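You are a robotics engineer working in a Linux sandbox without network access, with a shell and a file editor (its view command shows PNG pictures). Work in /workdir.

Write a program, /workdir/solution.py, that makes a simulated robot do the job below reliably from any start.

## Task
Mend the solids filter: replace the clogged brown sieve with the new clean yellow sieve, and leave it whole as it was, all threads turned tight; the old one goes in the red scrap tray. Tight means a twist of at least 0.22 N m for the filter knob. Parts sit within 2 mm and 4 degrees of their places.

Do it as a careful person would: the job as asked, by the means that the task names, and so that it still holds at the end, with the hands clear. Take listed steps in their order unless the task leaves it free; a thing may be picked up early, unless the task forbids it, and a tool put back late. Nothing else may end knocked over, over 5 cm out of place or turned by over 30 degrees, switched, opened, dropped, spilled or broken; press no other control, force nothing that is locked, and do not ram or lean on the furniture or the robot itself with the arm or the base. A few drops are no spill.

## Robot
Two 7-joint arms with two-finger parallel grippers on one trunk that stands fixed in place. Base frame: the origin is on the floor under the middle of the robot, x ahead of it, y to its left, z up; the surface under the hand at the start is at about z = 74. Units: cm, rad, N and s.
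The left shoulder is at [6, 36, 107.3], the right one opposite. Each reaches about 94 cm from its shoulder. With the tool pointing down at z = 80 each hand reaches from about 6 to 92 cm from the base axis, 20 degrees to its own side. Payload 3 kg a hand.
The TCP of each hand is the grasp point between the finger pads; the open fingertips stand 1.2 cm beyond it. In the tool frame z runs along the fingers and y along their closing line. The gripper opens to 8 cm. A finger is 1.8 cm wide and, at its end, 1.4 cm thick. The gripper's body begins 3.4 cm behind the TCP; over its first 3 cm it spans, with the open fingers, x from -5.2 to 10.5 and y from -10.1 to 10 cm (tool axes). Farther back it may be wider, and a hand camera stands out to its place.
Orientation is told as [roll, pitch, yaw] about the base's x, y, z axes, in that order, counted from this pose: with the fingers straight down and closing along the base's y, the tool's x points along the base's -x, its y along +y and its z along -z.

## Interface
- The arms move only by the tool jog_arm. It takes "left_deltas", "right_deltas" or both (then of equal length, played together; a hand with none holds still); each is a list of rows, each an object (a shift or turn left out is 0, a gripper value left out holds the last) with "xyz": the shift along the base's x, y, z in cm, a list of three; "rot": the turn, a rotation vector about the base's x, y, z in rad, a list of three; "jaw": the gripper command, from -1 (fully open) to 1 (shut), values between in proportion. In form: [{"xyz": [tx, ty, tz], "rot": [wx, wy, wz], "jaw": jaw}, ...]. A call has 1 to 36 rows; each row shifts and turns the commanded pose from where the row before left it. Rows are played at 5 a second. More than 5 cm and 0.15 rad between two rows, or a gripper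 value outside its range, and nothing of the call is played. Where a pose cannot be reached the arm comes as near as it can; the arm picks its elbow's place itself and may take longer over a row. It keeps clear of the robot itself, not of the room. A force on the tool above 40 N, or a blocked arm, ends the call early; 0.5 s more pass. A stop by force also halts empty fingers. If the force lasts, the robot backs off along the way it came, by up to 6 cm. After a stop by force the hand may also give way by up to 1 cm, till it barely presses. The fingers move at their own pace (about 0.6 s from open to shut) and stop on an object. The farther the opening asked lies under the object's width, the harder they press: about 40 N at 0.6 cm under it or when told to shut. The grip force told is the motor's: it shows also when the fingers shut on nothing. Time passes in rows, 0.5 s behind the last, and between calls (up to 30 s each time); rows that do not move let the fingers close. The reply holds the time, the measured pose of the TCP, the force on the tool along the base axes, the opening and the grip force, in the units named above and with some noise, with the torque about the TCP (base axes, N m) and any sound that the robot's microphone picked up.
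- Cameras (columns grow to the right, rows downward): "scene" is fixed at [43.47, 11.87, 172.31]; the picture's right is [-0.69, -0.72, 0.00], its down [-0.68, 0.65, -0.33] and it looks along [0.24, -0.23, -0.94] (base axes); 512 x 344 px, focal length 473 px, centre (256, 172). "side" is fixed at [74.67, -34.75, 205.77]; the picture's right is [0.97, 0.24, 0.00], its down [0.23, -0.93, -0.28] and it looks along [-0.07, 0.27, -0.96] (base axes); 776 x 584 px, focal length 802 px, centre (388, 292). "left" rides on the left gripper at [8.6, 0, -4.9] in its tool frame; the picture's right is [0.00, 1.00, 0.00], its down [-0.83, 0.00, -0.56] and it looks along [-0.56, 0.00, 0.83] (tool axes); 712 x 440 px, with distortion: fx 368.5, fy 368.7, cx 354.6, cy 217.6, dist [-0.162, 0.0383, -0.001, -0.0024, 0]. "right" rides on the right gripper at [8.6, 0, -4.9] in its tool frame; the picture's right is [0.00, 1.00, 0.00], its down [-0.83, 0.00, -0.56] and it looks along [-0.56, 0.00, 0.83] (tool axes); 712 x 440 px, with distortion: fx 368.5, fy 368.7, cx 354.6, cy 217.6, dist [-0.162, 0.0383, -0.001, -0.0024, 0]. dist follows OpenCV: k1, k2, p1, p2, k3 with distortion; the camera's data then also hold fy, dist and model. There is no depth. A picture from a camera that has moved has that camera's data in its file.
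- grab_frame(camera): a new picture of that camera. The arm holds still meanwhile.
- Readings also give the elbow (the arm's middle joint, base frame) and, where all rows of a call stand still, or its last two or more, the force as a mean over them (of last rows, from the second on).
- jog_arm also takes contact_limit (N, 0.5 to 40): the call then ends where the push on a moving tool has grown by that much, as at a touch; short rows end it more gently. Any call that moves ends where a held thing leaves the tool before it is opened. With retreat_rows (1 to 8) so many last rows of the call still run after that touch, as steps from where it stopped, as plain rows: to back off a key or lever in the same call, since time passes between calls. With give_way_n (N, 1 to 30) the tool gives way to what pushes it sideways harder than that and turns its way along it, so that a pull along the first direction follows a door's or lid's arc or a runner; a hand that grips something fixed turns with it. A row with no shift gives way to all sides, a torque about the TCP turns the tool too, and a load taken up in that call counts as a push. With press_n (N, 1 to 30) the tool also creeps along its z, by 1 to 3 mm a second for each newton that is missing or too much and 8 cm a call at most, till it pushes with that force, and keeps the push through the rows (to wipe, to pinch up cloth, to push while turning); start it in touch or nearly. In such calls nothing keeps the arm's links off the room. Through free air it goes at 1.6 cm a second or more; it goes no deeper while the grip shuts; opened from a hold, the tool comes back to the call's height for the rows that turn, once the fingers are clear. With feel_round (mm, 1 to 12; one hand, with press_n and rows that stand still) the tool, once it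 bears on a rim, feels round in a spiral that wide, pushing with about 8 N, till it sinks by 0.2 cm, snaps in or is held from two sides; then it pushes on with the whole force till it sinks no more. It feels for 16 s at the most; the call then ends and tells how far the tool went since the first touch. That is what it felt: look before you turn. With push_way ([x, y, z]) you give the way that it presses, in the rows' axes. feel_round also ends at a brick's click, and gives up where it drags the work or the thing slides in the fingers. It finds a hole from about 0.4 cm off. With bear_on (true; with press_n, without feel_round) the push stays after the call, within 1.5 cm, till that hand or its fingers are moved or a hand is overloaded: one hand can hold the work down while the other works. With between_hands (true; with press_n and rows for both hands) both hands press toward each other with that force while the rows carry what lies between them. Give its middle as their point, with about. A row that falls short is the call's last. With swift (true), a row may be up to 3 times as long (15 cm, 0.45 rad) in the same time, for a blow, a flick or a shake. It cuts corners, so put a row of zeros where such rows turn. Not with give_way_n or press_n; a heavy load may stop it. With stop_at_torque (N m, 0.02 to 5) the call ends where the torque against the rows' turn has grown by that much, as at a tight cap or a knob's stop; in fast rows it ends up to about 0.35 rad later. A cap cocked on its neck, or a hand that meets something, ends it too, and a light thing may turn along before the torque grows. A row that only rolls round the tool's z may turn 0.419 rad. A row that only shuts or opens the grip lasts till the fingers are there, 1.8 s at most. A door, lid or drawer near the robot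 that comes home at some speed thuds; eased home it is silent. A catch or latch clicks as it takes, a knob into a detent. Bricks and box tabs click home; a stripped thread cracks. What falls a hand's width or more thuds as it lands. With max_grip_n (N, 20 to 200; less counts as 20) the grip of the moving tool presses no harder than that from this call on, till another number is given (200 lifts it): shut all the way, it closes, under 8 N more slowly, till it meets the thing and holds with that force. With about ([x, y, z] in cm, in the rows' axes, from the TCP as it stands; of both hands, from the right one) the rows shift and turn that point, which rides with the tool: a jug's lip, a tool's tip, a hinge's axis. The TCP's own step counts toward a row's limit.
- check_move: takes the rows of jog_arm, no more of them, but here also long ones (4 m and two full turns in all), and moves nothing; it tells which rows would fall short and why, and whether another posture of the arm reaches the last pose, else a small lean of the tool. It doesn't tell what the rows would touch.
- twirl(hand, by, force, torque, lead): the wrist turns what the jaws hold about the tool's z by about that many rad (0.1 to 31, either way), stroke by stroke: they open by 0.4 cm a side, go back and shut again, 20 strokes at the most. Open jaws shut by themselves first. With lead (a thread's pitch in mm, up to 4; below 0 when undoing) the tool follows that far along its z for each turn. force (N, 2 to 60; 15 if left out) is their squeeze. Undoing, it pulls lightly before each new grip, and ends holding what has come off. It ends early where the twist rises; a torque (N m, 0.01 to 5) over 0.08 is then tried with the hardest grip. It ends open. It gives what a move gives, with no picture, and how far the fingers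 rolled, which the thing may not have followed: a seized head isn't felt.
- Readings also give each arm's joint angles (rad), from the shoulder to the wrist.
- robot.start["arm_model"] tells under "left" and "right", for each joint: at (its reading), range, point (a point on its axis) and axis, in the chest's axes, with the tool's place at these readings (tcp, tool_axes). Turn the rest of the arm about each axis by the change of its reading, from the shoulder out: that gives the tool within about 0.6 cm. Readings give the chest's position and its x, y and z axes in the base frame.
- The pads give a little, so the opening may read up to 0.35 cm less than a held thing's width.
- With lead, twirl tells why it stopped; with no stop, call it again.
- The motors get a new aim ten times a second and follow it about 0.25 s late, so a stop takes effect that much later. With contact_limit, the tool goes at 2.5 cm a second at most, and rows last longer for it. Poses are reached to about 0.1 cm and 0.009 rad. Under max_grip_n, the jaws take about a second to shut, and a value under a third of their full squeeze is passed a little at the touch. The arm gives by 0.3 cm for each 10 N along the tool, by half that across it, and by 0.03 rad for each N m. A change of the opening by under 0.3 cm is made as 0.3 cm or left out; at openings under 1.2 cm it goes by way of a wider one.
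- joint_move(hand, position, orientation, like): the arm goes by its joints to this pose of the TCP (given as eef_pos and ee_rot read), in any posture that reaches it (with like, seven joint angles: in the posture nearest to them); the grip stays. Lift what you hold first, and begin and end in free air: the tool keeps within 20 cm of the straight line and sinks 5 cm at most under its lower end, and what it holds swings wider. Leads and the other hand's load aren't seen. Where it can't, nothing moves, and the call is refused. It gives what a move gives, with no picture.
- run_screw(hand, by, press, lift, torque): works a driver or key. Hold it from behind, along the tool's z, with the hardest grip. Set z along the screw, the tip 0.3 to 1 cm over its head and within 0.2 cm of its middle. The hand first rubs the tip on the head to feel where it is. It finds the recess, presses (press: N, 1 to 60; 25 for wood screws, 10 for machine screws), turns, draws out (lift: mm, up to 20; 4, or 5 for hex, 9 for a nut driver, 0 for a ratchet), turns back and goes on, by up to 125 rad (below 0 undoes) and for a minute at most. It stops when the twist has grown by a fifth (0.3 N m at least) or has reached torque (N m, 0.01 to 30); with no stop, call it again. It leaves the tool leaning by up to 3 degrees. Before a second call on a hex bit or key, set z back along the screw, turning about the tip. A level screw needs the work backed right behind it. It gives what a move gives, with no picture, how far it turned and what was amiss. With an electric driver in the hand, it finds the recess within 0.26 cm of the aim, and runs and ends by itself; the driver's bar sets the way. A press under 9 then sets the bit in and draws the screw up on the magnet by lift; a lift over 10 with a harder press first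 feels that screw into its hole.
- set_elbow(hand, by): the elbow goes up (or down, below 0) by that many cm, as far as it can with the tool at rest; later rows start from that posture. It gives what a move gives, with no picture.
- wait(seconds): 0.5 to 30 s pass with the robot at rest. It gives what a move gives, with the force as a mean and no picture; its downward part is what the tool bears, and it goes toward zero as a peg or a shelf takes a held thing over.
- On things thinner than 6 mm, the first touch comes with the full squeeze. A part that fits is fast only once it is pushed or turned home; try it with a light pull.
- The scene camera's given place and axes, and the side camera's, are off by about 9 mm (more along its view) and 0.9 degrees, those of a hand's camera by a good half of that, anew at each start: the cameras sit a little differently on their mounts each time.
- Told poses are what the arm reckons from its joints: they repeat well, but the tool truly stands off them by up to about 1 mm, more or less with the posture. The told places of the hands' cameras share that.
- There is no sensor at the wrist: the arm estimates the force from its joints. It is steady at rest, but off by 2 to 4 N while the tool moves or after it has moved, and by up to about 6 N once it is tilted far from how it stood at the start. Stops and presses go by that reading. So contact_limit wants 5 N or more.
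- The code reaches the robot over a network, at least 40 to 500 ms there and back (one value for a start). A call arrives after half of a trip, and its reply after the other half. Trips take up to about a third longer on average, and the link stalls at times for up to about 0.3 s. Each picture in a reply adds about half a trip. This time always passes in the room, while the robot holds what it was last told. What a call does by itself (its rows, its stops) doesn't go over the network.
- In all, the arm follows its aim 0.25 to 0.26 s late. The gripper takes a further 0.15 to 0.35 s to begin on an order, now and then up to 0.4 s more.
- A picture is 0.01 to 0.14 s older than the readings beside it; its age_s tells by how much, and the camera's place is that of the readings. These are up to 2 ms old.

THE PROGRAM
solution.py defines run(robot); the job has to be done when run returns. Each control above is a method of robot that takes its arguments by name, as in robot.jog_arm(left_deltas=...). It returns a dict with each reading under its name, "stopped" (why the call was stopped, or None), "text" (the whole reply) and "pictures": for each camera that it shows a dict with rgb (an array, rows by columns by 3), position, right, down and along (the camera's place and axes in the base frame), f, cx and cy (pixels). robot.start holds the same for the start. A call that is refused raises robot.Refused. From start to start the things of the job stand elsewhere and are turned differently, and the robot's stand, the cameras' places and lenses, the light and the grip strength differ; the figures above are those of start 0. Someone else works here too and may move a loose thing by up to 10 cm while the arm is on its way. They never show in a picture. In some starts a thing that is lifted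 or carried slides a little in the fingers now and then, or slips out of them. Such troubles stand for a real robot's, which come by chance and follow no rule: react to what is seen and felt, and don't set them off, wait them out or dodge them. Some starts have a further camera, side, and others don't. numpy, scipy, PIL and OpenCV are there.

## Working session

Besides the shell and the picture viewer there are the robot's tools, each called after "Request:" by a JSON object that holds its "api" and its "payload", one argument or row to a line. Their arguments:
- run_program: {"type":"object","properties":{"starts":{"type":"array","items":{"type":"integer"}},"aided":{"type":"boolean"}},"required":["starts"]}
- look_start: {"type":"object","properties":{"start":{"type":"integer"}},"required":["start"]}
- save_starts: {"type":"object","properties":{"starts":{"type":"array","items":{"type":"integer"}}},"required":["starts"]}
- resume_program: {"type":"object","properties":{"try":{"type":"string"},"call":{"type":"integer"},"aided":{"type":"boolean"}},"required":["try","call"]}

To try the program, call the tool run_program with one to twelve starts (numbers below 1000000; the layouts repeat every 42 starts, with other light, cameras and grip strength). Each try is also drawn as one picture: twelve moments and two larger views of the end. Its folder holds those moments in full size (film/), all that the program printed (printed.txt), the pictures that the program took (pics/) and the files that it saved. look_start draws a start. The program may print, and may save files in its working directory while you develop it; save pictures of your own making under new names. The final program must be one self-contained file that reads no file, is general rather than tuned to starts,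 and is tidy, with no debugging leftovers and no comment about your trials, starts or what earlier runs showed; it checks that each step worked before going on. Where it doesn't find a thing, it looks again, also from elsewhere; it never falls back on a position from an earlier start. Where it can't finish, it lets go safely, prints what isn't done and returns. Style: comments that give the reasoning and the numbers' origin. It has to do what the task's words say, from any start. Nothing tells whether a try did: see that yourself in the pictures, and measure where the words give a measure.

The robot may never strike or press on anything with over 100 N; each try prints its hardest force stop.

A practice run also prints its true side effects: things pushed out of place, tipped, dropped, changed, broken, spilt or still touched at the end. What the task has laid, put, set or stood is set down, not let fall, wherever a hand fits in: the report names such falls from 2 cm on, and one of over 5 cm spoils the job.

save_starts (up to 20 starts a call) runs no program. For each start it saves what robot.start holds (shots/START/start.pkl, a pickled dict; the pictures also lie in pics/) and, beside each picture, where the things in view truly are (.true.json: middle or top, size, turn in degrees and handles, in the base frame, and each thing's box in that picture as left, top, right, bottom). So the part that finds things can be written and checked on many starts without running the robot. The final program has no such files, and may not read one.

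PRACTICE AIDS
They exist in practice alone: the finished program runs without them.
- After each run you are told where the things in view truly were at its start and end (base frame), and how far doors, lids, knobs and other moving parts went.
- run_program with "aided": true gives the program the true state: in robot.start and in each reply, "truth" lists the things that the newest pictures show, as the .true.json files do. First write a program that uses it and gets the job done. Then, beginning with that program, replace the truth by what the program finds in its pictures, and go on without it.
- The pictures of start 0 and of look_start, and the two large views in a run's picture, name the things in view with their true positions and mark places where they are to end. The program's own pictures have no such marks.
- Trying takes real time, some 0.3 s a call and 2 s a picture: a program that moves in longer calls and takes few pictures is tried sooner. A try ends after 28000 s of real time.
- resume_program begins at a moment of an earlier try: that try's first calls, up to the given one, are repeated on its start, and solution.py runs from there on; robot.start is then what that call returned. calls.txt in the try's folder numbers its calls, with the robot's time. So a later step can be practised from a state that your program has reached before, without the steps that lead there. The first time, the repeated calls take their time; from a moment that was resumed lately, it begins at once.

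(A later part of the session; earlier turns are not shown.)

```bash
cd /workdir && sed -n '1,480p' src/c_job.py
```

```text
# ----------------------------------------------------------------- the parts

# seat:  height of the part's foot above the filter's foot when it is in place
# grip:  the TCP's height above the part's foot, at which the fingertips (1.2 cm
#        lower) stay off what is beneath them; width: the opening on it
# lean:  of the hand. A sieve lies so deep that the rod would meet an upright
#        palm; leaning lets the rod pass beside it, with the TCP 0.2 cm off the axis.
# mouth: height of the bore's lower end above the foot
# bulk:  (radius, height) of the cylinders that enclose the part
# holds: ways to take it when it has fallen or lies cramped
Part = namedtuple('Part', 'name shape fallen seat grip width lean mouth bulk holds')
Hold = namedtuple('Hold', 'at width lean')  # the TCP and the lean in the part's axes


def holds(at, width, leans):
    return [Hold(at, width, lean) for lean in leans]


# Leaning dips a fingertip's corner by 0.3 cm, so those holds sit farther out.
# From below (a lean near pi), the lid is pinched by its wall. Sieve and baffle are as
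# wide as the open fingers, which therefore come down round a chord, 0.35 cm clear.
LEANS, BELOW, CHORD = (0.4, -0.4, 0.75, -0.75), math.pi, 7.8
KNOB_HOLDS = (holds((0, 0, 1.5), 3.8, [0]) + holds((0, 0, 1.6), 3.8, LEANS)
              + holds((0, 0, 1.1), 3.8, [1.15, 1.57]) + holds((0, 0, 0.3), 3.8, [BELOW])
              + holds((0, 0, 0), 3.8, [BELOW - 0.4, BELOW + 0.4]))
LID_HOLDS = (holds((0, 0, 3.2), 2.95, [0]) + holds((0, 0, 3.45), 2.95, LEANS)
             + holds((0, 4.45, 0.15), 1.45, [BELOW])
             + holds((0, 4.45, -0.1), 1.45, [BELOW - 0.4, BELOW + 0.4]))
BAFFLE_HOLDS = (holds((0, 0, 2.0), 2.3, (0, *LEANS))
                + [Hold((x, 0, -0.1), CHORD, BELOW) for x in (-2.75, 2.75)])
SIEVE_HOLDS = (holds((0, 0, 4.4), 2.15, (0, *LEANS, 1.0))
               + [Hold((x, 0, 0.6), CHORD, BELOW) for x in (-2.55, 2.55)])

KNOB = Part('knob', KNOB_SHAPE, FALLEN_KNOB, seat=11.2, grip=1.5, width=3.8, lean=0, mouth=0,
            bulk=((2.0, 1.6),), holds=KNOB_HOLDS)
LID = Part('lid', LID_SHAPE, FALLEN_LID, seat=7.9, grip=3.2, width=2.95, lean=0, mouth=1.0,
           bulk=((5.2, 1.9), (1.5, 3.3)), holds=LID_HOLDS)
BAFFLE = Part('baffle', BAFFLE_SHAPE, FALLEN_BAFFLE, seat=7.2, grip=2.2, width=2.3, lean=0, mouth=0,
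              bulk=((4.1, 0.3), (1.2, 1.8)), holds=BAFFLE_HOLDS)
OLD_SIEVE = Part('brown sieve', OLD_SIEVE_SHAPE, FALLEN_OLD_SIEVE, seat=2.4, grip=5.15, width=2.15,
                 lean=0.58, mouth=0, bulk=((4.0, 2.7), (1.1, 4.8)), holds=SIEVE_HOLDS)
NEW_SIEVE = OLD_SIEVE._replace(name='yellow sieve', shape=NEW_SIEVE_SHAPE, fallen=FALLEN_NEW_SIEVE)
CLOGGED = [OLD_SIEVE, BAFFLE, LID, KNOB]  # the stack on the rod, from below
MENDED = [NEW_SIEVE, BAFFLE, LID, KNOB]
PARTS = CLOGGED + [NEW_SIEVE]

TABLE_Z = 74.0      # as the task tells it; the pictures then give it exactly
BOARD = 1.0         # thickness of the board that the filter and the tray stand on
BOARD_FRONT = 13.0  # how far it comes out before the rod
BOARD_BACK = 19.0   # and behind it, where the leaflet stands
WALLS = 58.5        # from the rod to either side wall
TRAY_FLOOR = 0.4
RIM = 8.4           # of the bowl, above its foot
CARRY = 19.3        # TCP height above the board at which a held sieve clears the knob by 1.3 cm
SWING = 25.0        # the same for a move by the joints, which may sink by 5 cm
HANDS_APART = 22    # each hand spans 10.5 cm round its axis
PITCH = 0.125       # of the M8 thread
THREAD_END = 12.0   # height of the knob's foot where it leaves the thread, six turns up
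TIGHT = 0.4         # N m: well over the 0.22 asked for, and the filter still stays in its brackets
SURE = 0.55         # right fits mostly have a support of 0.7 or more, wrong ones up to 0.5
TRIES = 4
STEPS = 100         # the job takes 17 when all goes well
SETBACKS = 20       # the most that are made good before giving up; a dead end counts 10


def on_rod(part):
    """The part's shape as it shows in the bowl, behind the wall and the rod."""
    if part is LID:  # its far rim vanishes against the light board
        shape = Shape(part.name, LID_EDGES, part.shape.solids)
    else:  # in the bowl's shade, either sieve shows by brightness rather than by hue
        shape = copy.copy(OLD_SIEVE_SHAPE if part is NEW_SIEVE else part.shape)
    shape.solids = list(shape.solids) + [(a, b, low - part.seat, high - part.seat)
                                         for a, b, low, high in BOWL_SOLIDS]
    return shape


def looks_right(view, shape, pose):
    """The two sieves have the same edges, so their colour has to tell them apart.

    Against the picture's grey, the hub and rim have about 0.47 as much blue as
    green on the yellow one, and about 0.7 on the brown one.
    """
    if shape not in (NEW_SIEVE_SHAPE, OLD_SIEVE_SHAPE):
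        return True
    points = np.concatenate([ring(0.75, 4.8, LIGHT)[0], ring(3.83, 2.62, LIGHT)[0]])
    colours = pick_pixels(view.rgb, view.project(pose(points))) / np.median(view.rgb, (0, 1))
    yellow = np.percentile(colours[:, 2] / (colours[:, 1] + 1e-3), 35) < 0.56
    return yellow == (shape is NEW_SIEVE_SHAPE)


def grip_on(part, pose, R):
    """The tool's usual place on an upright part, for the tool axes R."""
    aside = -0.2 * R[:, 2] * (1, 1, 0) / math.sin(NEW_SIEVE.lean)
    return Pose(pose.p + part.grip * UP + aside, R)


def tools_for(hold, pose):
    """The tool's poses for a hold, every 15 degrees round the part's axis."""
    return [pose @ upright((0, 0, 0), k * math.pi / 12) @ Pose(hold.at, attitude(0, hold.lean))
            for k in range(24)]


# ------------------------------------------------------------------- the job

class Job:
    def __init__(self, robot):
        self.robot = robot
        self.hands = Hand(robot, 'left'), Hand(robot, 'right')
        self.hand = None  # the one at work; the other keeps out of its way
        self.filter = Pose((0, 0, TABLE_Z + BOARD))
        self.stack = list(CLOGGED)
        self.places = {}  # by name, where each loose thing was last seen
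        self.part = None  # the one being worked on
        self.astray = False  # whether that part has to be found again
        self.tried = []  # the hands and tool axes with which fallen parts were gone for
        self.baffle_yaw = None
        self.opened = self.scrapped = self.tight = False

    @property
    def board(self):
        return self.filter.p[2]

    @property
    def levels(self):
        """The heights that a loose part can stand at: table, board and tray."""
        return self.board - BOARD, self.board, self.board + TRAY_FLOOR

    @property
    def able_hands(self):
        return [hand for hand in self.hands if hand.calibrated]

    @property
    def filter_shape(self):
        if KNOB in self.stack:
            return CLOSED_BOWL if self.opened else WHOLE_FILTER
        return LIDDED_BOWL if LID in self.stack else OPEN_BOWL

    @property
    def goal(self):
        """Where the part being worked on belongs."""
        return self.places[TRAY.name].p if self.part is OLD_SIEVE else self.filter.p

    @property
    def nearer_hand(self):
        return min(self.able_hands, key=lambda hand: apart(hand.shoulder, self.goal))

    def on_axis(self, height):
        return self.filter.p + height * UP

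    # ---- getting about

    def use_hand_for(self, place):
        """Put the hand to work that has the shorter stretch to both the place and the goal."""
        def stretch(hand):
            return (apart(place, self.other(hand).rest.p) < HANDS_APART,
                    max(apart(hand.shoulder, place), apart(hand.shoulder, self.goal)))

        self.use(min(self.able_hands, key=stretch))

    def gets_to_goal(self):
        """Whether the hand at work is to deliver its load, rather than put it by for the other."""
        R = self.attitudes(self.goal, self.hand.load.part.lean)[0]
        above = Pose((*self.goal[:2], self.board + CARRY), R)
        return self.hand is self.nearer_hand or self.ease(self.hand, above) > 0.3

    def other(self, hand):
        return next(h for h in self.hands if h is not hand)

    def use(self, hand):
        if hand is not self.hand:
            self.hand = self.other(hand)
            self.retire()
            self.hand = hand

    def travel(self, goal, opening=None):
        """Up, across and down again, above everything on the table."""
        hand, here = self.hand, self.hand.pose
        safe = self.board + CARRY
        if hand.load:
            edges = hand.load.grasp(hand.load.part.fallen.at)
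            safe = self.board + ROD_TOP + 1.5 - min((edges @ R[2]).min() for R in (here.R, goal.R))
        if apart(here.p, goal.p) > 2.5 or np.linalg.norm(turn_vector(goal.R @ here.R.T)) > 0.3:
            if here.p[2] < safe - 0.5:
                hand.arrive(hand.jog(hand.rows_to(raised(here, safe - here.p[2]))))
            above = raised(goal, max(safe - goal.p[2], 0))
            if hand.load or not hand.swing_to(above):
                hand.go(above, opening=opening)
        hand.go(goal, opening=opening)

    def retire(self):
        """Back near its shoulder, where it is out of the other arm's way."""
        self.travel(self.hand.rest)

    def keeps_clear(self, hand, tool):
        """Whether fingers and wrist stay off trunk, leaflet, walls and the other hand."""
        return all(15 < p[0] < self.filter.p[0] + BOARD_BACK
                   and abs(p[1] - self.filter.p[1]) < WALLS - 13.5  # the hand's span and 3 cm
                   and apart(p, self.other(hand).rest.p) > HANDS_APART
                   for p in (tool.p, backed(tool, 22).p))

    def ease(self, hand, tool):
        return hand.arm.ease(tool) if self.keeps_clear(hand, tool) else -1.0

    def attitudes(self, place, lean):
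        """Ways to hold the hand over a place, the best first.

        Leaning straight towards the shoulder would bring the hand in line with
        the forearm, so the lean is turned aside, by choice away from the wall.
        """
        hand = self.hand
        steps = sorted(range(-11, 13), key=abs)
        if not lean:
            return [attitude(0.26 * k) for k in steps[:13]]
        usual = hand.facing(place) + 1.04 * hand.side
        choices = [attitude(usual + 0.26 * k * hand.side, lean) for k in steps]
        heights = self.board + 5, self.board + CARRY + 3
        return sorted(choices, key=lambda R: -min(
            AT_EASE, *(self.ease(hand, Pose((*place[:2], z), R)) for z in heights)))

    def roomy_attitude(self, place, part, tool_for, opening):
        """The best attitude whose pose, tool_for(R), is in reach and touches nothing, or None."""
        room = [(min(self.room_at(tool_for(R), opening, part), 1.0), R)
                for R in self.attitudes(place, part.lean)]
        for gap, R in sorted(room, key=lambda choice: -choice[0]):
            tool = tool_for(R)
            if (gap > 0 and self.keeps_clear(self.hand, tool)
                    and self.hand.reaches(tool, self.board + CARRY - tool.p[2])):
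                return R
        return None

    def look_at(self, target, distance, lean=0.0):
        """A picture with the target so far beyond the fingers, or None if out of reach."""
        hand = self.hand
        # From afar, the tool's axis runs up to the picture's edge; 24 degrees is its middle.
        aside = 0 if hand.load else 0.45 * max(distance - 14, 0)
        for lean in [hand.load.part.lean] if hand.load else (lean, NEW_SIEVE.lean, 0.9):
            R = self.attitudes(target, lean)[0]
            goal = Pose(target + R @ (aside, 0, -distance), R)
            if self.room_at(goal, OPEN) > 1 and self.ease(hand, goal) > 0.3 and hand.reaches(goal):
                self.travel(goal, None if hand.load else OPEN)
                return self.see_past_load() if hand.load else hand.look()
        return None

    def room_at(self, tool, opening, taking=None):
        """The least gap between the hand and the things on the table."""
        points = tool(hand_hull(opening))
        x, y, z = (points - self.filter.p).T
        # Upright posts (x, y, radius, top): bowl, rod, nozzles, brackets, loose parts.
        posts = [(0, 0, 5.3, 9.9 if LID in self.stack else 8.7),
                 (0, 0, 2.0 if len(self.stack) > 1 else 0.6, 12.8),
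                 (0, 6.5, 1.6, 7.6), (0, -6.5, 1.6, 7.6)]
        posts += [(a, b, 1.1, 1.5) for a in (-5.7, 5.7) for b in (-5.7, 5.7)]
        for part in PARTS:
            if part is not taking and part.name in self.places:
                a, b, foot = self.places[part.name].p - self.filter.p
                posts += [(a, b, radius, foot + height) for radius, height in part.bulk]
        gaps = [np.maximum(np.hypot(x - a, y - b) - radius, z - top).min()
                for a, b, radius, top in posts]
        if TRAY.name in self.places:  # its wall
            u, v, height = self.places[TRAY.name].inverse()(points).T
            beside = np.abs(np.maximum(abs(u) - 6.3, abs(v) - 7.3)) - 0.3
            gaps.append(np.maximum(beside, height - 3).min())
        # Fingertips may come close to the table, the board and the filter's foot plate.
        floor = np.select([np.maximum(abs(x), abs(y)) < 6, x > -BOARD_FRONT], [0.7, 0], -BOARD)
        return min(gaps) if (z >= floor - 0.1).all() else (z - floor).min()

    # ---- finding things

    def find_in(self, view, shape, centre, radius):
        """The pose of a loose thing near the centre, or None."""
        levels = self.levels
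        if view and shape is TRAY:
            view, levels = view.only_red(), [self.board]
        for z in levels[:2] if view else []:
            found = search(view, shape, np.array([*centre[:2], z]), radius, 0.4)
            # Two facing walls, which leave the tray's place open, give up to 0.6.
            plain = found.support > (0.65 if shape is TRAY else SURE)
            if plain and looks_right(view, shape, found.pose):
                z = min(levels, key=lambda level: abs(level - found.pose.p[2]))
                start = Pose((*found.pose.p[:2], z), found.pose.R)
                return fit([view], shape, start, (1, 1, 0.02, 0, 0, 0.2 * bool(shape.period))).pose
        return None

    def survey(self):
        """Find the filter, the tray and the new sieve, as far as they show from the start."""
        middle = np.array([68.0, 0.0, self.board])  # of where both hands can work
        views = [hand.view for hand in self.hands]
        sweep = [(hand, middle + (x, hand.shoulder[1] / 5, RIM + 24))
                 for x in (-16, -4, -28) for hand in self.hands]
        while True:
            found = max((search(view, WHOLE_FILTER, middle, 28, 1.0) for view in views),
                        key=lambda f: f.support)
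            if found.support > SURE:
                break
            if not sweep:
                raise Setback('the filter was not found')
            hand, station = sweep.pop(0)
            self.use(hand)
            self.travel(Pose(station, attitude(0)))
            views = [hand.look()]
        self.filter = found.pose
        for hand in sorted(self.hands, key=lambda h: -apart(h.shoulder, self.filter.p)):
            self.use(hand)
            self.calibrate()
        if not self.able_hands:
            raise Setback('neither hand gets a good look at the filter')
        for shape in (NEW_SIEVE_SHAPE, TRAY):
            for view in views:
                pose = self.find_in(view, shape, self.filter.p, 38)
                if pose:
                    self.places[shape.name] = pose
                    break
            else:
                self.locate(shape)

    def calibrate(self):
        """Fit the camera's seat and the filter's place together, from several sides."""
        hand, target, lean = self.hand, self.on_axis(RIM + 1), NEW_SIEVE.lean
        best = heading_of(self.attitudes(target, lean)[0])
        # Heading, lean and distance: turning tells the camera's seat from the filter's place.
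        stations = [(0, 0, 10), (-1.6 * hand.side, 0, 12),
                    (hand.facing(target) + 0.3 * hand.side, 0, 10),
                    (best + 0.4 * hand.side, lean, 13), (best, lean, 20), (best, lean, 10)]
        views = []
        for heading, tilt, distance in stations:
            R = attitude(heading, tilt)
            goal = Pose(target - distance * R[:, 2], R)
            if self.ease(hand, goal) > 0.3 and hand.reaches(goal):
                self.travel(goal, OPEN)
                views.append(hand.look())
        if len(views) < 2:
            return
        found = search(views[-1], WHOLE_FILTER, self.filter.p, 4, 0.5)
        found = fit(views, WHOLE_FILTER, found.pose, (1, 1, 1, 0, 0, 0.2),
                    (12, 9, 6, 4, 3, 2, 2), (0.3, 0.3, 0.3, 0.02, 0.02, 0.02))
        if found.support > SURE:
            self.filter, hand.mount, hand.calibrated = found.pose, views[0].mount, True

    def sight_filter(self, lean):
        """Measure the rod's place anew; returns the picture."""
        # A held part hides the bowl from closer than 14 cm.
        nearest = 14 if self.hand.load else 10
        for distance, radius in ((nearest, 0.8), (17, 4), (23, 12)):
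            view = self.look_at(self.on_axis(RIM), distance, lean)
            found = view and search(view, self.filter_shape, self.filter.p, radius, 0.02)
            if found and found.support > SURE:
                self.filter = Pose((*found.pose.p[:2], self.board), found.pose.R)
                return view
        raise Setback('the filter is no longer made out')

    def seated(self, view, part):
        """The part's pose if the picture shows it on the rod, or None."""
        # The knob may be anywhere from the lid up to the rod's tip.
        heights = np.arange(part.seat, ROD_TOP if part is KNOB else part.seat + 0.1, 0.4)
        found = max((search(view, on_rod(part), self.on_axis(z), 0.3, 0.3) for z in heights),
                    key=lambda f: f.support)
        right = found.support > SURE and apart(found.pose.p, self.filter.p) < 0.35
        return found.pose if right else None

    def looks_for(self, name, near, lean):
        """Pictures, each with its target and how far round that it shows the table.

        They begin where the thing was last seen, and then go all over the table.
        """
        last = self.places.get(name)
        around = [self.filter.p + (x, y, 0)
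                  for y in (20, 0, -20, 38, -38) for x in (-4, -19, 11, -33)]
        around = sorted(around, key=lambda target: apart(target, last.p)) if last else around
        looks = [(last.p, near), (last.p, 28)] if last else []
        for target, distance in looks + [(target, 28) for target in around]:
            if not self.hand.load:
                self.use_hand_for(target)
            view = self.look_at(target, distance, lean)
            if view:
                yield view, target, 0.8 * distance
        raise DeadEnd(f'the {name} was not found within reach')

    def locate(self, shape, lean=0.0):
        """Where a loose thing stands upright."""
        for view, target, radius in self.looks_for(shape.name, 21 if shape is TRAY else 16, lean):
            pose = self.find_in(view, shape, target, radius)
            if pose:
                self.places[shape.name] = pose
                return pose

    def locate_fallen(self, part):
        """Where and how a part lies that may have come down any way."""
        radius, height = part.bulk[0][0], part.bulk[-1][1]
        step = 0.3 if part is KNOB else 0.4
        ruled_out = [(pose.p, 1.5) for name, pose in self.places.items()
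                     if name not in (part.name, TRAY.name)]
        # This lean brings the camera over the target, so that the filter hides little.
        for view, target, _ in self.looks_for(part.name, 19, NEW_SIEVE.lean):
            # Its middle may be low over the table, propped up on something, or on the filter.
            layers = [grid(np.array([*target[:2], self.board + z]), 13, step)
                      for z in (height / 2, height / 2 + 0.8 * radius)]
            if apart(target, self.filter.p) < 16:
                layers.insert(1, grid(self.on_axis(RIM + 2.5), 6, step))
            for middles in layers:
                for place, within in ruled_out:
                    middles = middles[np.linalg.norm((middles - place)[:, :2], axis=1) > within]
                glimpse = len(middles) and search_fallen([view], part.fallen, middles, step)
                if glimpse and glimpse.support > 0.38:
                    middle = glimpse.pose(height / 2 * UP)
                    pose = self.inspect(part, middle, step)
                    if pose:
                        self.places[part.name] = pose
                        return pose
                    ruled_out.append((middle, 2.5))

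    def inspect(self, part, middle, step):
        """The part's pose from three sides, or None if it is not near that middle.

        A single picture leaves its height open by 2.5 cm, and which side is up.
        """
        views = [self.look_at(middle + (0, y, 0), 14, lean)
                 for y, lean in ((0, NEW_SIEVE.lean), (6, 0), (-6, 0))]
        views = [view for view in views if view]
        if len(views) < 2:
            return None
        middles = column(middle, 1.6, step, np.arange(-2.7, 2.8, step))
        pose, support = search_fallen(views, part.fallen, middles, step)
        plain = support > (0.45 if part is LID else SURE)  # the clear lid shows fewer edges
        on_top = pose(part.fallen.at)[:, 2].min() > self.board - BOARD - 0.35
        return pose if plain and on_top and looks_right(views[0], part.shape, pose) else None

    def see_past_load(self):
        """A picture in which the held part is measured, and then left out."""
        hand, load = self.hand, self.hand.load
        view, shape = hand.look(), load.part.fallen if load.askew else load.part.shape
        expected = view.tool @ load.grasp
        places = column(expected.p, 1.0, 0.1, np.arange(-1.3, 0.5, 0.15))  # it may have slid
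        scores = scan(view, shape, places, [expected.R], 0.1, 0 * UP if load.askew else None)
        slid = Pose(places[np.argmax(scores)], expected.R)
        yaw = 0.3 * bool(shape.period)
        found = max((fit([view], shape, start, (0.3, 0.3, 0.3, 0, 0, yaw), (9, 6, 4, 3, 2, 2))
                     for start in (expected, slid)), key=lambda f: f.support)
        # This close view gives a tilt only to 0.03 rad, so a new one needs clear evidence.
        tipped = fit([view], shape, slid, (0.5, 0.5, 0.5, 0.2, 0.2, 0.2 if load.askew else yaw),
                     (16, 12, 9, 6, 4, 3, 2, 2))
        change = np.linalg.norm(tipped.pose.R[:, 2] - expected.R[:, 2])
        if tipped.support > found.support + 0.1 and change > 0.05:
            found = tipped
        if found.support > 0.35:
            hand.load = load._replace(grasp=view.tool.inverse() @ found.pose)
        view.blocks.append((view.tool @ hand.load.grasp)(shape.at * 1.03))
        return view

    # ---- taking and setting down

    def close_on(self, part, pose, tool, hold=None):
        """Slide the open fingers round the part, and shut them.

        The usual grip comes from above, another hold along the fingers.
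        """
        hand = self.hand
        start = backed(tool, 3.0) if hold else raised(tool, hand.pose.p[2] - tool.p[2])
        way = (tool.p - start.p) / np.linalg.norm(tool.p - start.p)
        hand.line_up(start, 0.07)
        hand.feel(way * (way @ (tool.p - hand.pose.p)), 0.3, 7)
        if way @ (tool.p - hand.pose.p) > (0.5 if hold else 0.25):
            raise Setback(f'the fingers do not get round the {part.name}')
        if hold and hold.width == CHORD:
            # A chord would be squeezed out, so the fingers first slide on towards the diameter.
            hand.feel(0.6 * (pose(hold.at[2] * UP) - tool.p), 0.2, 7)
        hand.shut()
        if abs(hand.opening - (hold or part).width) > (0.55 if hold else 0.35):
            raise Setback(f'the {part.name} is not between the fingers')
        hand.load = Load(part, hand.opening, hand.pose.inverse() @ pose, bool(hold))
        self.places.pop(part.name, None)

    def take_loose(self, part):
        """Pick a part up from the table, following it if it is moved meanwhile."""
        opening = part.width + 2.4
        for _ in range(TRIES):
            pose = self.locate(part.shape, part.lean)
            self.use_hand_for(pose.p)
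            R = self.roomy_attitude(pose.p, part, lambda R: grip_on(part, pose, R), opening)
```

```bash
cd /workdir && sed -n '481,1000p' src/c_job.py; cat mk.sh; ls; ls src
```

```text
            if R is None:
                return self.take_anyhow(part, pose)
            self.travel(raised(grip_on(part, pose, R), 3.5), opening)
            seen = self.find_in(self.hand.look(), part.shape, pose.p, 1.5)
            if seen and apart(seen.p, pose.p) < 1.0:
                self.close_on(part, seen, grip_on(part, seen, R))
                return self.hand.go(raised(self.hand.pose, 3.0), 1.0)
        raise Setback(f'the {part.name} does not show from close by')

    def take_anyhow(self, part, pose):
        """Pick up a part that is tilted, upside down or cramped, by the hold that suits best."""
        choices = []
        for hold in part.holds:
            opening = min(hold.width + 1.6, OPEN)
            for tool in tools_for(hold, pose):
                if tool.R[2, 2] > -0.55:  # the fingers stay within 1 rad of straight down
                    continue
                room = min(self.room_at(backed(tool, by), opening, part) for by in (0, 3))
                for hand in self.able_hands if room > 0 else ():
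                    ease = min(self.ease(hand, tool), self.ease(hand, raised(backed(tool, 3), 6)))
                    repeats = sum(hand is h and np.linalg.norm(tool.R - R) < 1
                                  for h, R in self.tried)
                    # Room and ease count up to where they suffice; then a square hold is firmest.
                    merit = (2 * min(room, 0.8) + 3 * min(ease, AT_EASE)
                             - 0.6 * abs(math.sin(hold.lean)) - 0.5 * tool.R[2, 2]
                             + 0.4 * (hand is self.hand) - repeats)
                    if ease > 0.1:
                        choices.append((merit, hand, hold, tool, opening))
        if not choices:
            raise DeadEnd(f'no hand gets at the {part.name} at {pose.p.round(1)}')
        _, hand, hold, tool, opening = max(choices, key=lambda choice: choice[0])
        self.tried.append((hand, tool.R))
        self.use(hand)
        self.travel(raised(backed(tool, 3), 6), opening)
        if hand.feel(-6 * UP, 0.5, 8):
            raise Setback(f'the hand meets something above the {part.name}')
        self.close_on(part, pose, tool, hold)
        self.astray = True  # it has to be looked at again once it is set down
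        if hand.feel(3 * UP, 0.3, 12):
            raise Setback(f'the {part.name} is caught')
        # Such holds wind up the wrist. High up, the joints can unwind it.
        hand.arrive(hand.jog(hand.rows_to(raised(hand.pose, self.board + SWING - hand.pose.p[2]))))
        hand.swing_to(Pose(hand.pose.p, attitude(0)))

    def hand_over(self):
        """Turn over a part that is held from below: the other hand takes it from its top."""
        giver, taker, part = self.hand, self.other(self.hand), self.hand.load.part
        hold = part.holds[0]
        opening = hold.width + 2.4
        # Both arms are at ease here with level hands, and clear the table and the filter.
        meeting = Pose((46, 0, self.board + SWING), attitude(0))
        on_its_side = Pose(meeting.p, turn((-taker.side * math.pi / 2, 0, 0)))
        offers = [on_its_side @ upright((0, 0, 0), k * math.pi / 6) @ giver.load.grasp.inverse()
                  for k in range(12)]
        self.travel(meeting)
        try:
            if not any(map(giver.swing_to, sorted(offers, key=giver.arm.ease, reverse=True)[:6])):
                raise DeadEnd(f'the {giver.name} hand cannot hold out the {part.name}')
            self.see_past_load()
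            pose = giver.pose @ giver.load.grasp
            body = KDTree(giver.pose(hand_hull(giver.opening + 1)))

            def merit(tool):
                gap = body.query(tool(hand_hull(opening)))[0].min()
                return min(gap, 3) + 3 * min(taker.arm.ease(tool), AT_EASE)

            takes = sorted(tools_for(hold, pose), key=merit, reverse=True)[:4]
            take = next((tool for tool in takes if taker.swing_to(backed(tool, 12))), None)
            if take is None:
                raise DeadEnd(f'the {taker.name} hand cannot reach for the {part.name}')
            taker.go(backed(take, 3), 2.0, opening)
            self.hand = taker
            self.close_on(part, pose, take, hold)
        finally:
            self.hand = taker if taker.load else giver
            empty = self.other(self.hand)
            empty.open(empty.opening + 1.4)
            empty.go(backed(empty.pose, 10), 1.5)
            empty.swing_to(empty.rest)
            self.hand.swing_to(meeting)

    def take_off_rod(self, part):
        """Grip the top part of the stack and draw it off the rod."""
        pose = self.seated(self.sight_filter(part.lean), part)
        if pose is None:
            raise Setback(f'the {part.name} does not show on the rod')
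        if part is KNOB:
            return self.unscrew(pose.p[2])
        if part is BAFFLE and self.baffle_yaw is None:
            self.baffle_yaw = pose.yaw
        pose = Pose(self.on_axis(part.seat), pose.R)
        grip = grip_on(part, pose, self.attitudes(pose.p, part.lean)[0])
        # On a sieve, fingers opened wider than this would land on the bowl's rim.
        opening = part.width + (0.75 if part.lean else 1.8)
        self.travel(raised(grip, ROD_TOP + 3.0 - part.seat - part.grip), opening)
        self.hand.go(raised(grip, 2.2), 1.5)
        self.close_on(part, pose, grip)
        self.draw_off()

    def follows_pull(self, force):
        """Whether the held part follows a short pull alone; if not, it is let go.

        The filter weighs 9 N and stands loose between brackets 0.5 cm high. The arm
        gives over 0.2 cm under that weight, so a pull of 0.6 cm leaves it in them.
        """
        hand = self.hand
        z = hand.pose.p[2]
        if not hand.feel(0.6 * UP, 0.15, force) and hand.borne < 7:
            return True
        hand.feel_to(z, 0.15, 15)
        hand.open(hand.opening + 0.9)
        return False

    def draw_off(self):
        """Lift the held part off the rod, in short pulls.

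        If it jams, or slips and leaves the fingers to shut on the rod, a long
        pull would take the whole filter along.
        """
        hand, part = self.hand, self.hand.load.part
        while hand.pose.p[2] < self.board + ROD_TOP + 1.0 + part.grip:
            if not self.follows_pull(20):  # the bore may catch for a moment
                raise Setback(f'the {part.name} sticks on the rod')
        self.stack.remove(part)

    def holding_at(self, foot, R):
        """The tool's pose, headed like R, at which the held part stands on foot."""
        load = self.hand.load
        if load.askew:  # on its lowest edge, from where it settles by itself
            R = attitude(heading_of(R), load.lean)
            edges = load.grasp(load.part.fallen.at) @ R.T
            return Pose(foot - (*edges.mean(0)[:2], edges[:, 2].min()), R)
        level = load.grasp.inverse()
        return upright(foot, heading_of(R) - heading_of(level.R)) @ level

    def stand_down(self, foot, R):
        """Lower the held part till it stands, and let go; returns whether it stood on foot."""
        hand, part = self.hand, self.hand.load.part
        goal = self.holding_at(foot, R)
        hand.go(raised(goal, hand.pose.p[2] - goal.p[2]))
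        if not hand.feel_to(goal.p[2] + 0.4, 0.4, 7) or hand.pose.p[2] < goal.p[2] + 0.6:
            hand.feel_to(goal.p[2] - 0.4, 0.12, 5)
        if hand.pose.p[2] > goal.p[2] + 0.6:
            return False
        self.places[part.name] = Pose(foot)
        hand.open(part.width + 1.5)
        hand.go(raised(hand.pose, 4.0), 2.0)
        return True

    def park(self):
        """Set the held part on a bare patch of the table, in front of the board."""
        hand, part = self.hand, self.hand.load.part

        def comfort(spot):
            """Of an upright hand, for the one that sets down and the one that will take up."""
            return min(0.4, *(self.ease(h, Pose(spot, attitude(0)))
                              for h in {hand, self.nearer_hand}))

        # Two rows; within each, the least cramped spots first. Those out of reach come last.
        spots = [self.filter.p + (x, y, -BOARD)
                 for x in (-21.5, -32) for y in sorted(range(-36, 37, 3), key=abs)]
        spots.sort(key=lambda spot: (comfort(spot) < 0, -spot[0], -comfort(spot)))
        # Each thing takes up its own radius and 2.5 cm for the fingers; the tray is 15 cm long.
        radius = part.bulk[0][0]
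        taken = [(self.places[other.name].p, radius + other.bulk[0][0] + 2.5)
                 for other in PARTS if other.name in self.places]
        taken.append((self.places[TRAY.name].p, radius + 10))
        for spot in spots:
            if any(apart(spot, place) < within for place, within in taken):
                continue
            R = self.attitudes(spot, hand.load.lean if abs(hand.load.lean) > 0.2 else 0)[0]
            view = self.ease(hand, self.holding_at(spot, R)) > 0.12 and self.look_at(spot, 21)
            if view and is_bare(view, spot, radius + 1.0):
                self.travel(raised(self.holding_at(spot, R), 2.0))
                self.see_past_load()
                if self.stand_down(spot, R):
                    return
            if view:
                taken.append((spot, 4))
        raise DeadEnd(f'there is no free place for the {part.name}')

    def scrap(self):
        """Set the held sieve on the floor of the tray."""
        tray = self.places[TRAY.name]
        floor = tray.p + TRAY_FLOOR * UP
        R = self.roomy_attitude(tray.p, OLD_SIEVE, lambda R: self.holding_at(floor, R), 4.0)
        if R is None:
            raise DeadEnd('the hand does not get into the tray')
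        # From just above the tray's 3 cm wall: is the tray still there?
        self.travel(raised(self.holding_at(tray.p, R), 4.5))
        seen = self.find_in(self.see_past_load(), TRAY, tray.p, 4)
        if seen is None or apart(seen.p, tray.p) > 1.5:
            self.locate(TRAY)
            raise Setback('the tray is not where it was')
        tray = self.places[TRAY.name] = seen
        if not self.stand_down(tray.p + TRAY_FLOOR * UP, R):
            raise Setback('the brown sieve does not get down to the floor of the tray')
        # The floor leaves the sieve 2.3 cm on each side.
        if apart(self.locate(OLD_SIEVE_SHAPE, OLD_SIEVE.lean).p, tray.p) > 2.3:
            raise Setback('the brown sieve is not in the tray')
        self.scrapped = True

    # ---- onto the rod

    def thread_on(self, R):
        """Bring the held part's bore onto the rod, whose pointed tip forgives 0.15 cm."""
        hand, part = self.hand, self.hand.load.part
        entry = ROD_TOP - part.mouth
        self.travel(self.holding_at(self.on_axis(ROD_TOP + 1.0), R))
        self.see_past_load()
        goal = self.holding_at(self.on_axis(entry), R)
        hand.line_up(raised(goal, 0.4))
        # The knob only sinks 0.5 cm, down to the start of its thread, and needs a push for it.
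        depth = 0.3 if part is KNOB else 0.75
        hand.feel_to(goal.p[2] - 0.9, 0.1, 6)
        for options in ({}, {'feel_round': 3}, None):
            if hand.pose.p[2] > goal.p[2] - depth:
                self.see_past_load()
            if (hand.pose @ hand.load.grasp).p[2] < self.board + entry - depth:
                return
            if options is not None:
                hand.press(5, **options)
        hand.feel_to(hand.pose.p[2] + 1.0 + part.mouth, 0.3, 7)
        self.sight_filter(part.lean)
        raise Setback(f'the {part.name} does not go onto the rod')

    def fit_on(self):
        """Slide the held part down the rod onto its seat, and let go."""
        hand, part = self.hand, self.hand.load.part
        R = self.attitudes(self.filter.p, part.lean)[0]
        self.thread_on(R)
        if part is BAFFLE:  # its spokes go back as they were
            turned = self.baffle_yaw + heading_of(hand.load.grasp.inverse().R)
            R = attitude(wrap(turned, BAFFLE_SHAPE.period))
        if part is not KNOB:
            seat = self.holding_at(self.on_axis(part.seat), R)
            hand.go(raised(seat, hand.pose.p[2] - seat.p[2]))
            for force in (8, 12, 16):
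                held_up = hand.feel_to(seat.p[2] + 0.35, 0.35, force)
                if not held_up or hand.pose.p[2] < seat.p[2] + 1.5:
                    break
            hand.feel_to(seat.p[2] - 0.25, 0.1, 5)
            if hand.pose.p[2] > seat.p[2] + 1.5:
                raise Setback(f'the {part.name} sticks on its way down the rod')
        hand.open(part.width + (0.75 if part.lean else 1.5))
        self.stack.append(part)
        hand.go(raised(hand.pose, self.board + ROD_TOP + 4 - hand.pose.p[2]), 1.5)
        if self.seated(self.sight_filter(part.lean), part) is None:
            raise Setback(f'the {part.name} does not show on its seat')

    # ---- the knob

    def centre_on_knob(self, foot):
        """With the open fingers round the knob, get onto its axis and height."""
        R = attitude(heading_of(self.hand.pose.R))
        self.hand.line_up(Pose((*self.filter.p[:2], foot + KNOB.grip), R), 0.08)

    def reach_round_knob(self, foot):
        hand, grip = self.hand, Pose((*self.filter.p[:2], foot + KNOB.grip), attitude(0))
        self.travel(raised(grip, 3.0), KNOB.width + 1.5)
        hand.line_up(raised(grip, 2.0), 0.08)
        if hand.feel_to(grip.p[2], 0.4, 8):
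            raise Setback('the fingers do not get round the knob')

    def unscrew(self, foot):
        """Turn the knob, whose foot is at that height, off its thread and lift it away."""
        hand = self.hand
        self.reach_round_knob(foot)
        self.opened = True
        while foot < self.board + ROD_TOP + 0.5:
            # Each stroke uses all but 0.25 rad at either end of the wrist's range.
            hand.roll(hand.roll_room[1] - 0.25)
            self.centre_on_knob(foot)
            hand.shut()
            if abs(hand.opening - KNOB.width) > 0.4:
                raise Setback('the knob is not between the fingers')
            stroke = hand.roll_room[0] + 0.25
            hand.roll(stroke)
            foot -= PITCH * stroke / (2 * math.pi)
            if foot > self.board + THREAD_END + 0.03:
                held = Pose(hand.pose.p - KNOB.grip * UP)
                hand.load = Load(KNOB, hand.opening, hand.pose.inverse() @ held, False)
                if self.follows_pull(7):
                    return self.draw_off()
            hand.open(KNOB.width + 1.4)
        raise Setback('the knob does not come off')

    def tighten(self):
        """Run the knob down its thread, till it has twice withstood the full twist."""
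        hand = self.hand
        pose = self.seated(self.sight_filter(0), KNOB)
        if pose is None:
            raise Setback('the knob does not show on the rod')
        self.reach_round_knob(pose.p[2])
        stops = 0
        for _ in range(8):  # a call makes nearly three turns
            stopped = hand.note(self.robot.twirl(hand=hand.name, by=31, force=15, torque=TIGHT,
                                                 lead=10 * PITCH))
            stops = stops + 1 if 'rose to the torque' in (stopped or '') else 0
            if stops == 2:
                break
            self.centre_on_knob(max(hand.pose.p[2] - KNOB.grip, self.board + KNOB.seat))
        hand.go(raised(hand.pose, 4.0), 2.0)
        pose = self.seated(self.sight_filter(0), KNOB)
        if stops < 2 or pose is None or abs(pose.p[2] - self.board - KNOB.seat) > 0.2:
            raise Setback('the knob is not tight on the lid')
        self.tight = True

    # ---- the plan

    def step(self):
        """Do the next thing that the state of the work calls for."""
        right_so_far = self.stack == MENDED[:len(self.stack)]
        wanted = MENDED[len(self.stack):][:1] if right_so_far and self.scrapped else []
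        load = self.hand.load
        ready = load and not load.askew and self.gets_to_goal()
        if load and load.from_below:
            self.hand_over()
        elif ready and load.part is OLD_SIEVE:
            self.scrap()
        elif ready and load.part in wanted:
            self.fit_on()
        elif load:
            self.park()
        elif self.astray:
            self.find_again()
        elif not right_so_far:
            self.part = self.stack[-1]
            if self.part is OLD_SIEVE:
                self.locate(TRAY)
            self.use_hand_for(self.filter.p)
            self.take_off_rod(self.part)
        elif not self.scrapped or wanted:
            self.part = wanted[0] if wanted else OLD_SIEVE
            self.use_hand_for(self.places[self.part.name].p)
            self.take_loose(self.part)
        else:
            self.part = KNOB
            self.use_hand_for(self.filter.p)
            self.tighten()

    def back_off(self):
        """After a setback: straight up and clear, with empty fingers opened first."""
        hand = self.hand
        if not hand.load:
            self.astray = self.part is not None
            if self.astray and self.part.name not in self.places:
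                self.places[self.part.name] = Pose((*hand.pose.p[:2], self.board))
            if self.astray and hand.reading[hand.name + '_grasp_force'] > 1:
                hand.open(max(hand.opening, self.part.width) + 0.75)
        if hand.pose.p[2] < self.board + CARRY - 0.5:
            hand.feel_to(self.board + CARRY, 0.5, 20)
        if abs(hand.reading[hand.name + '_elbow'][1]) > abs(hand.shoulder[1]) + 4:
            hand.note(self.robot.set_elbow(hand=hand.name, by=20))  # up is away from the wall

    def find_again(self):
        """The part may have dropped back onto the rod, or anywhere else and any way up."""
        part = self.part
        self.stack = [other for other in self.stack if other is not part]
        if apart(self.places[part.name].p, self.filter.p) < 8:
            # From high enough to clear a part that lies across the bowl.
            self.use_hand_for(self.filter.p)
            view = self.look_at(self.on_axis(RIM), 14, part.lean)
            if view and self.seated(view, part):
                self.stack.append(part)
                del self.places[part.name]
        if part not in self.stack:
            pose = self.locate_fallen(part)
            # The fit gives the height of the foot and of the rim to 0.15 cm.
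            aloft = min(abs(pose.p[2] - level) for level in self.levels)
            if max(aloft, pose.tilt * part.bulk[0][0]) > 0.27:
                return self.take_anyhow(part, pose)
        self.astray = False

    def work(self):
        setbacks, surveyed, clear = 0, False, True
        for _ in range(STEPS):
            try:
                if not clear:
                    self.back_off()
                    clear = True
                if not surveyed:
                    self.survey()
                    surveyed = True
                self.step()
            except Setback as setback:
                print(f'Setback: {setback}.')
                setbacks += 10 if isinstance(setback, DeadEnd) else 1
                clear = self.hand is None
            if self.tight or setbacks >= SETBACKS or sum(hand.knocks for hand in self.hands) > 2:
                return

    def leave(self):
        """Set down what is still held, and take the hand away."""
        for action in (self.back_off, lambda: self.hand.load and self.park(), self.retire):
            try:
                if self.hand:
                    action()
            except Setback as setback:
                print(f'While leaving: {setback}.')

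    def left_undone(self):
        missing = [part for k, part in enumerate(MENDED) if self.stack[:k + 1] != MENDED[:k + 1]]
        return (['the brown sieve is not in the tray'] * (not self.scrapped)
                + [f'the {part.name} is not fitted' for part in missing]
                + ['the knob is not tight'] * (not self.tight))


def run(robot):
    job = Job(robot)
    job.work()
    job.leave()
    undone = job.left_undone()
    print('Not done: ' + '; '.join(undone) + '.' if undone else 'The filter is mended.')
#!/bin/bash
cd /workdir; cat src/a_vision.py src/b_hand.py src/c_job.py "$@" dev.py > solution.py; python3 -m py_compile solution.py
__pycache__
ba.py
body.py
dev.py
e1.py
e2.py
e3.py
e4.py
e5.py
e6.py
e7.py
ed.py
geo.py
geo0.pkl
lib.py
mk.sh
mkd.sh
mkres.py
mont.py
o0.txt
o1.txt
pics
rs.py
runs
rv.py
shots
slips.py
sm.py
solution.py
solution_v5.py
solution_v6.py
solution_v7.py
src
src_v1
src_v2
src_v3
src_v4
src_v5
src_v6
src_v7
start0
t10.py
t11.py
t12.py
t13.py
t14.py
t15.py
t16.py
t17.py
t18.py
t19.py
t2.py
t20.py
t21.py
t3.py
t30.py
t31.py
t32.py
t33.py
t34.py
t4.py
t5.py
t6.py
t7.py
t8.py
t9.py
tr.py
truefit.pkl
v
a_vision.py
b_hand.py
c_job.py
d_body.txt
d_drop.py
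d_exp.py
d_flip.py
d_full_old.py
d_head.txt
d_relay.py
d_rod.py
```

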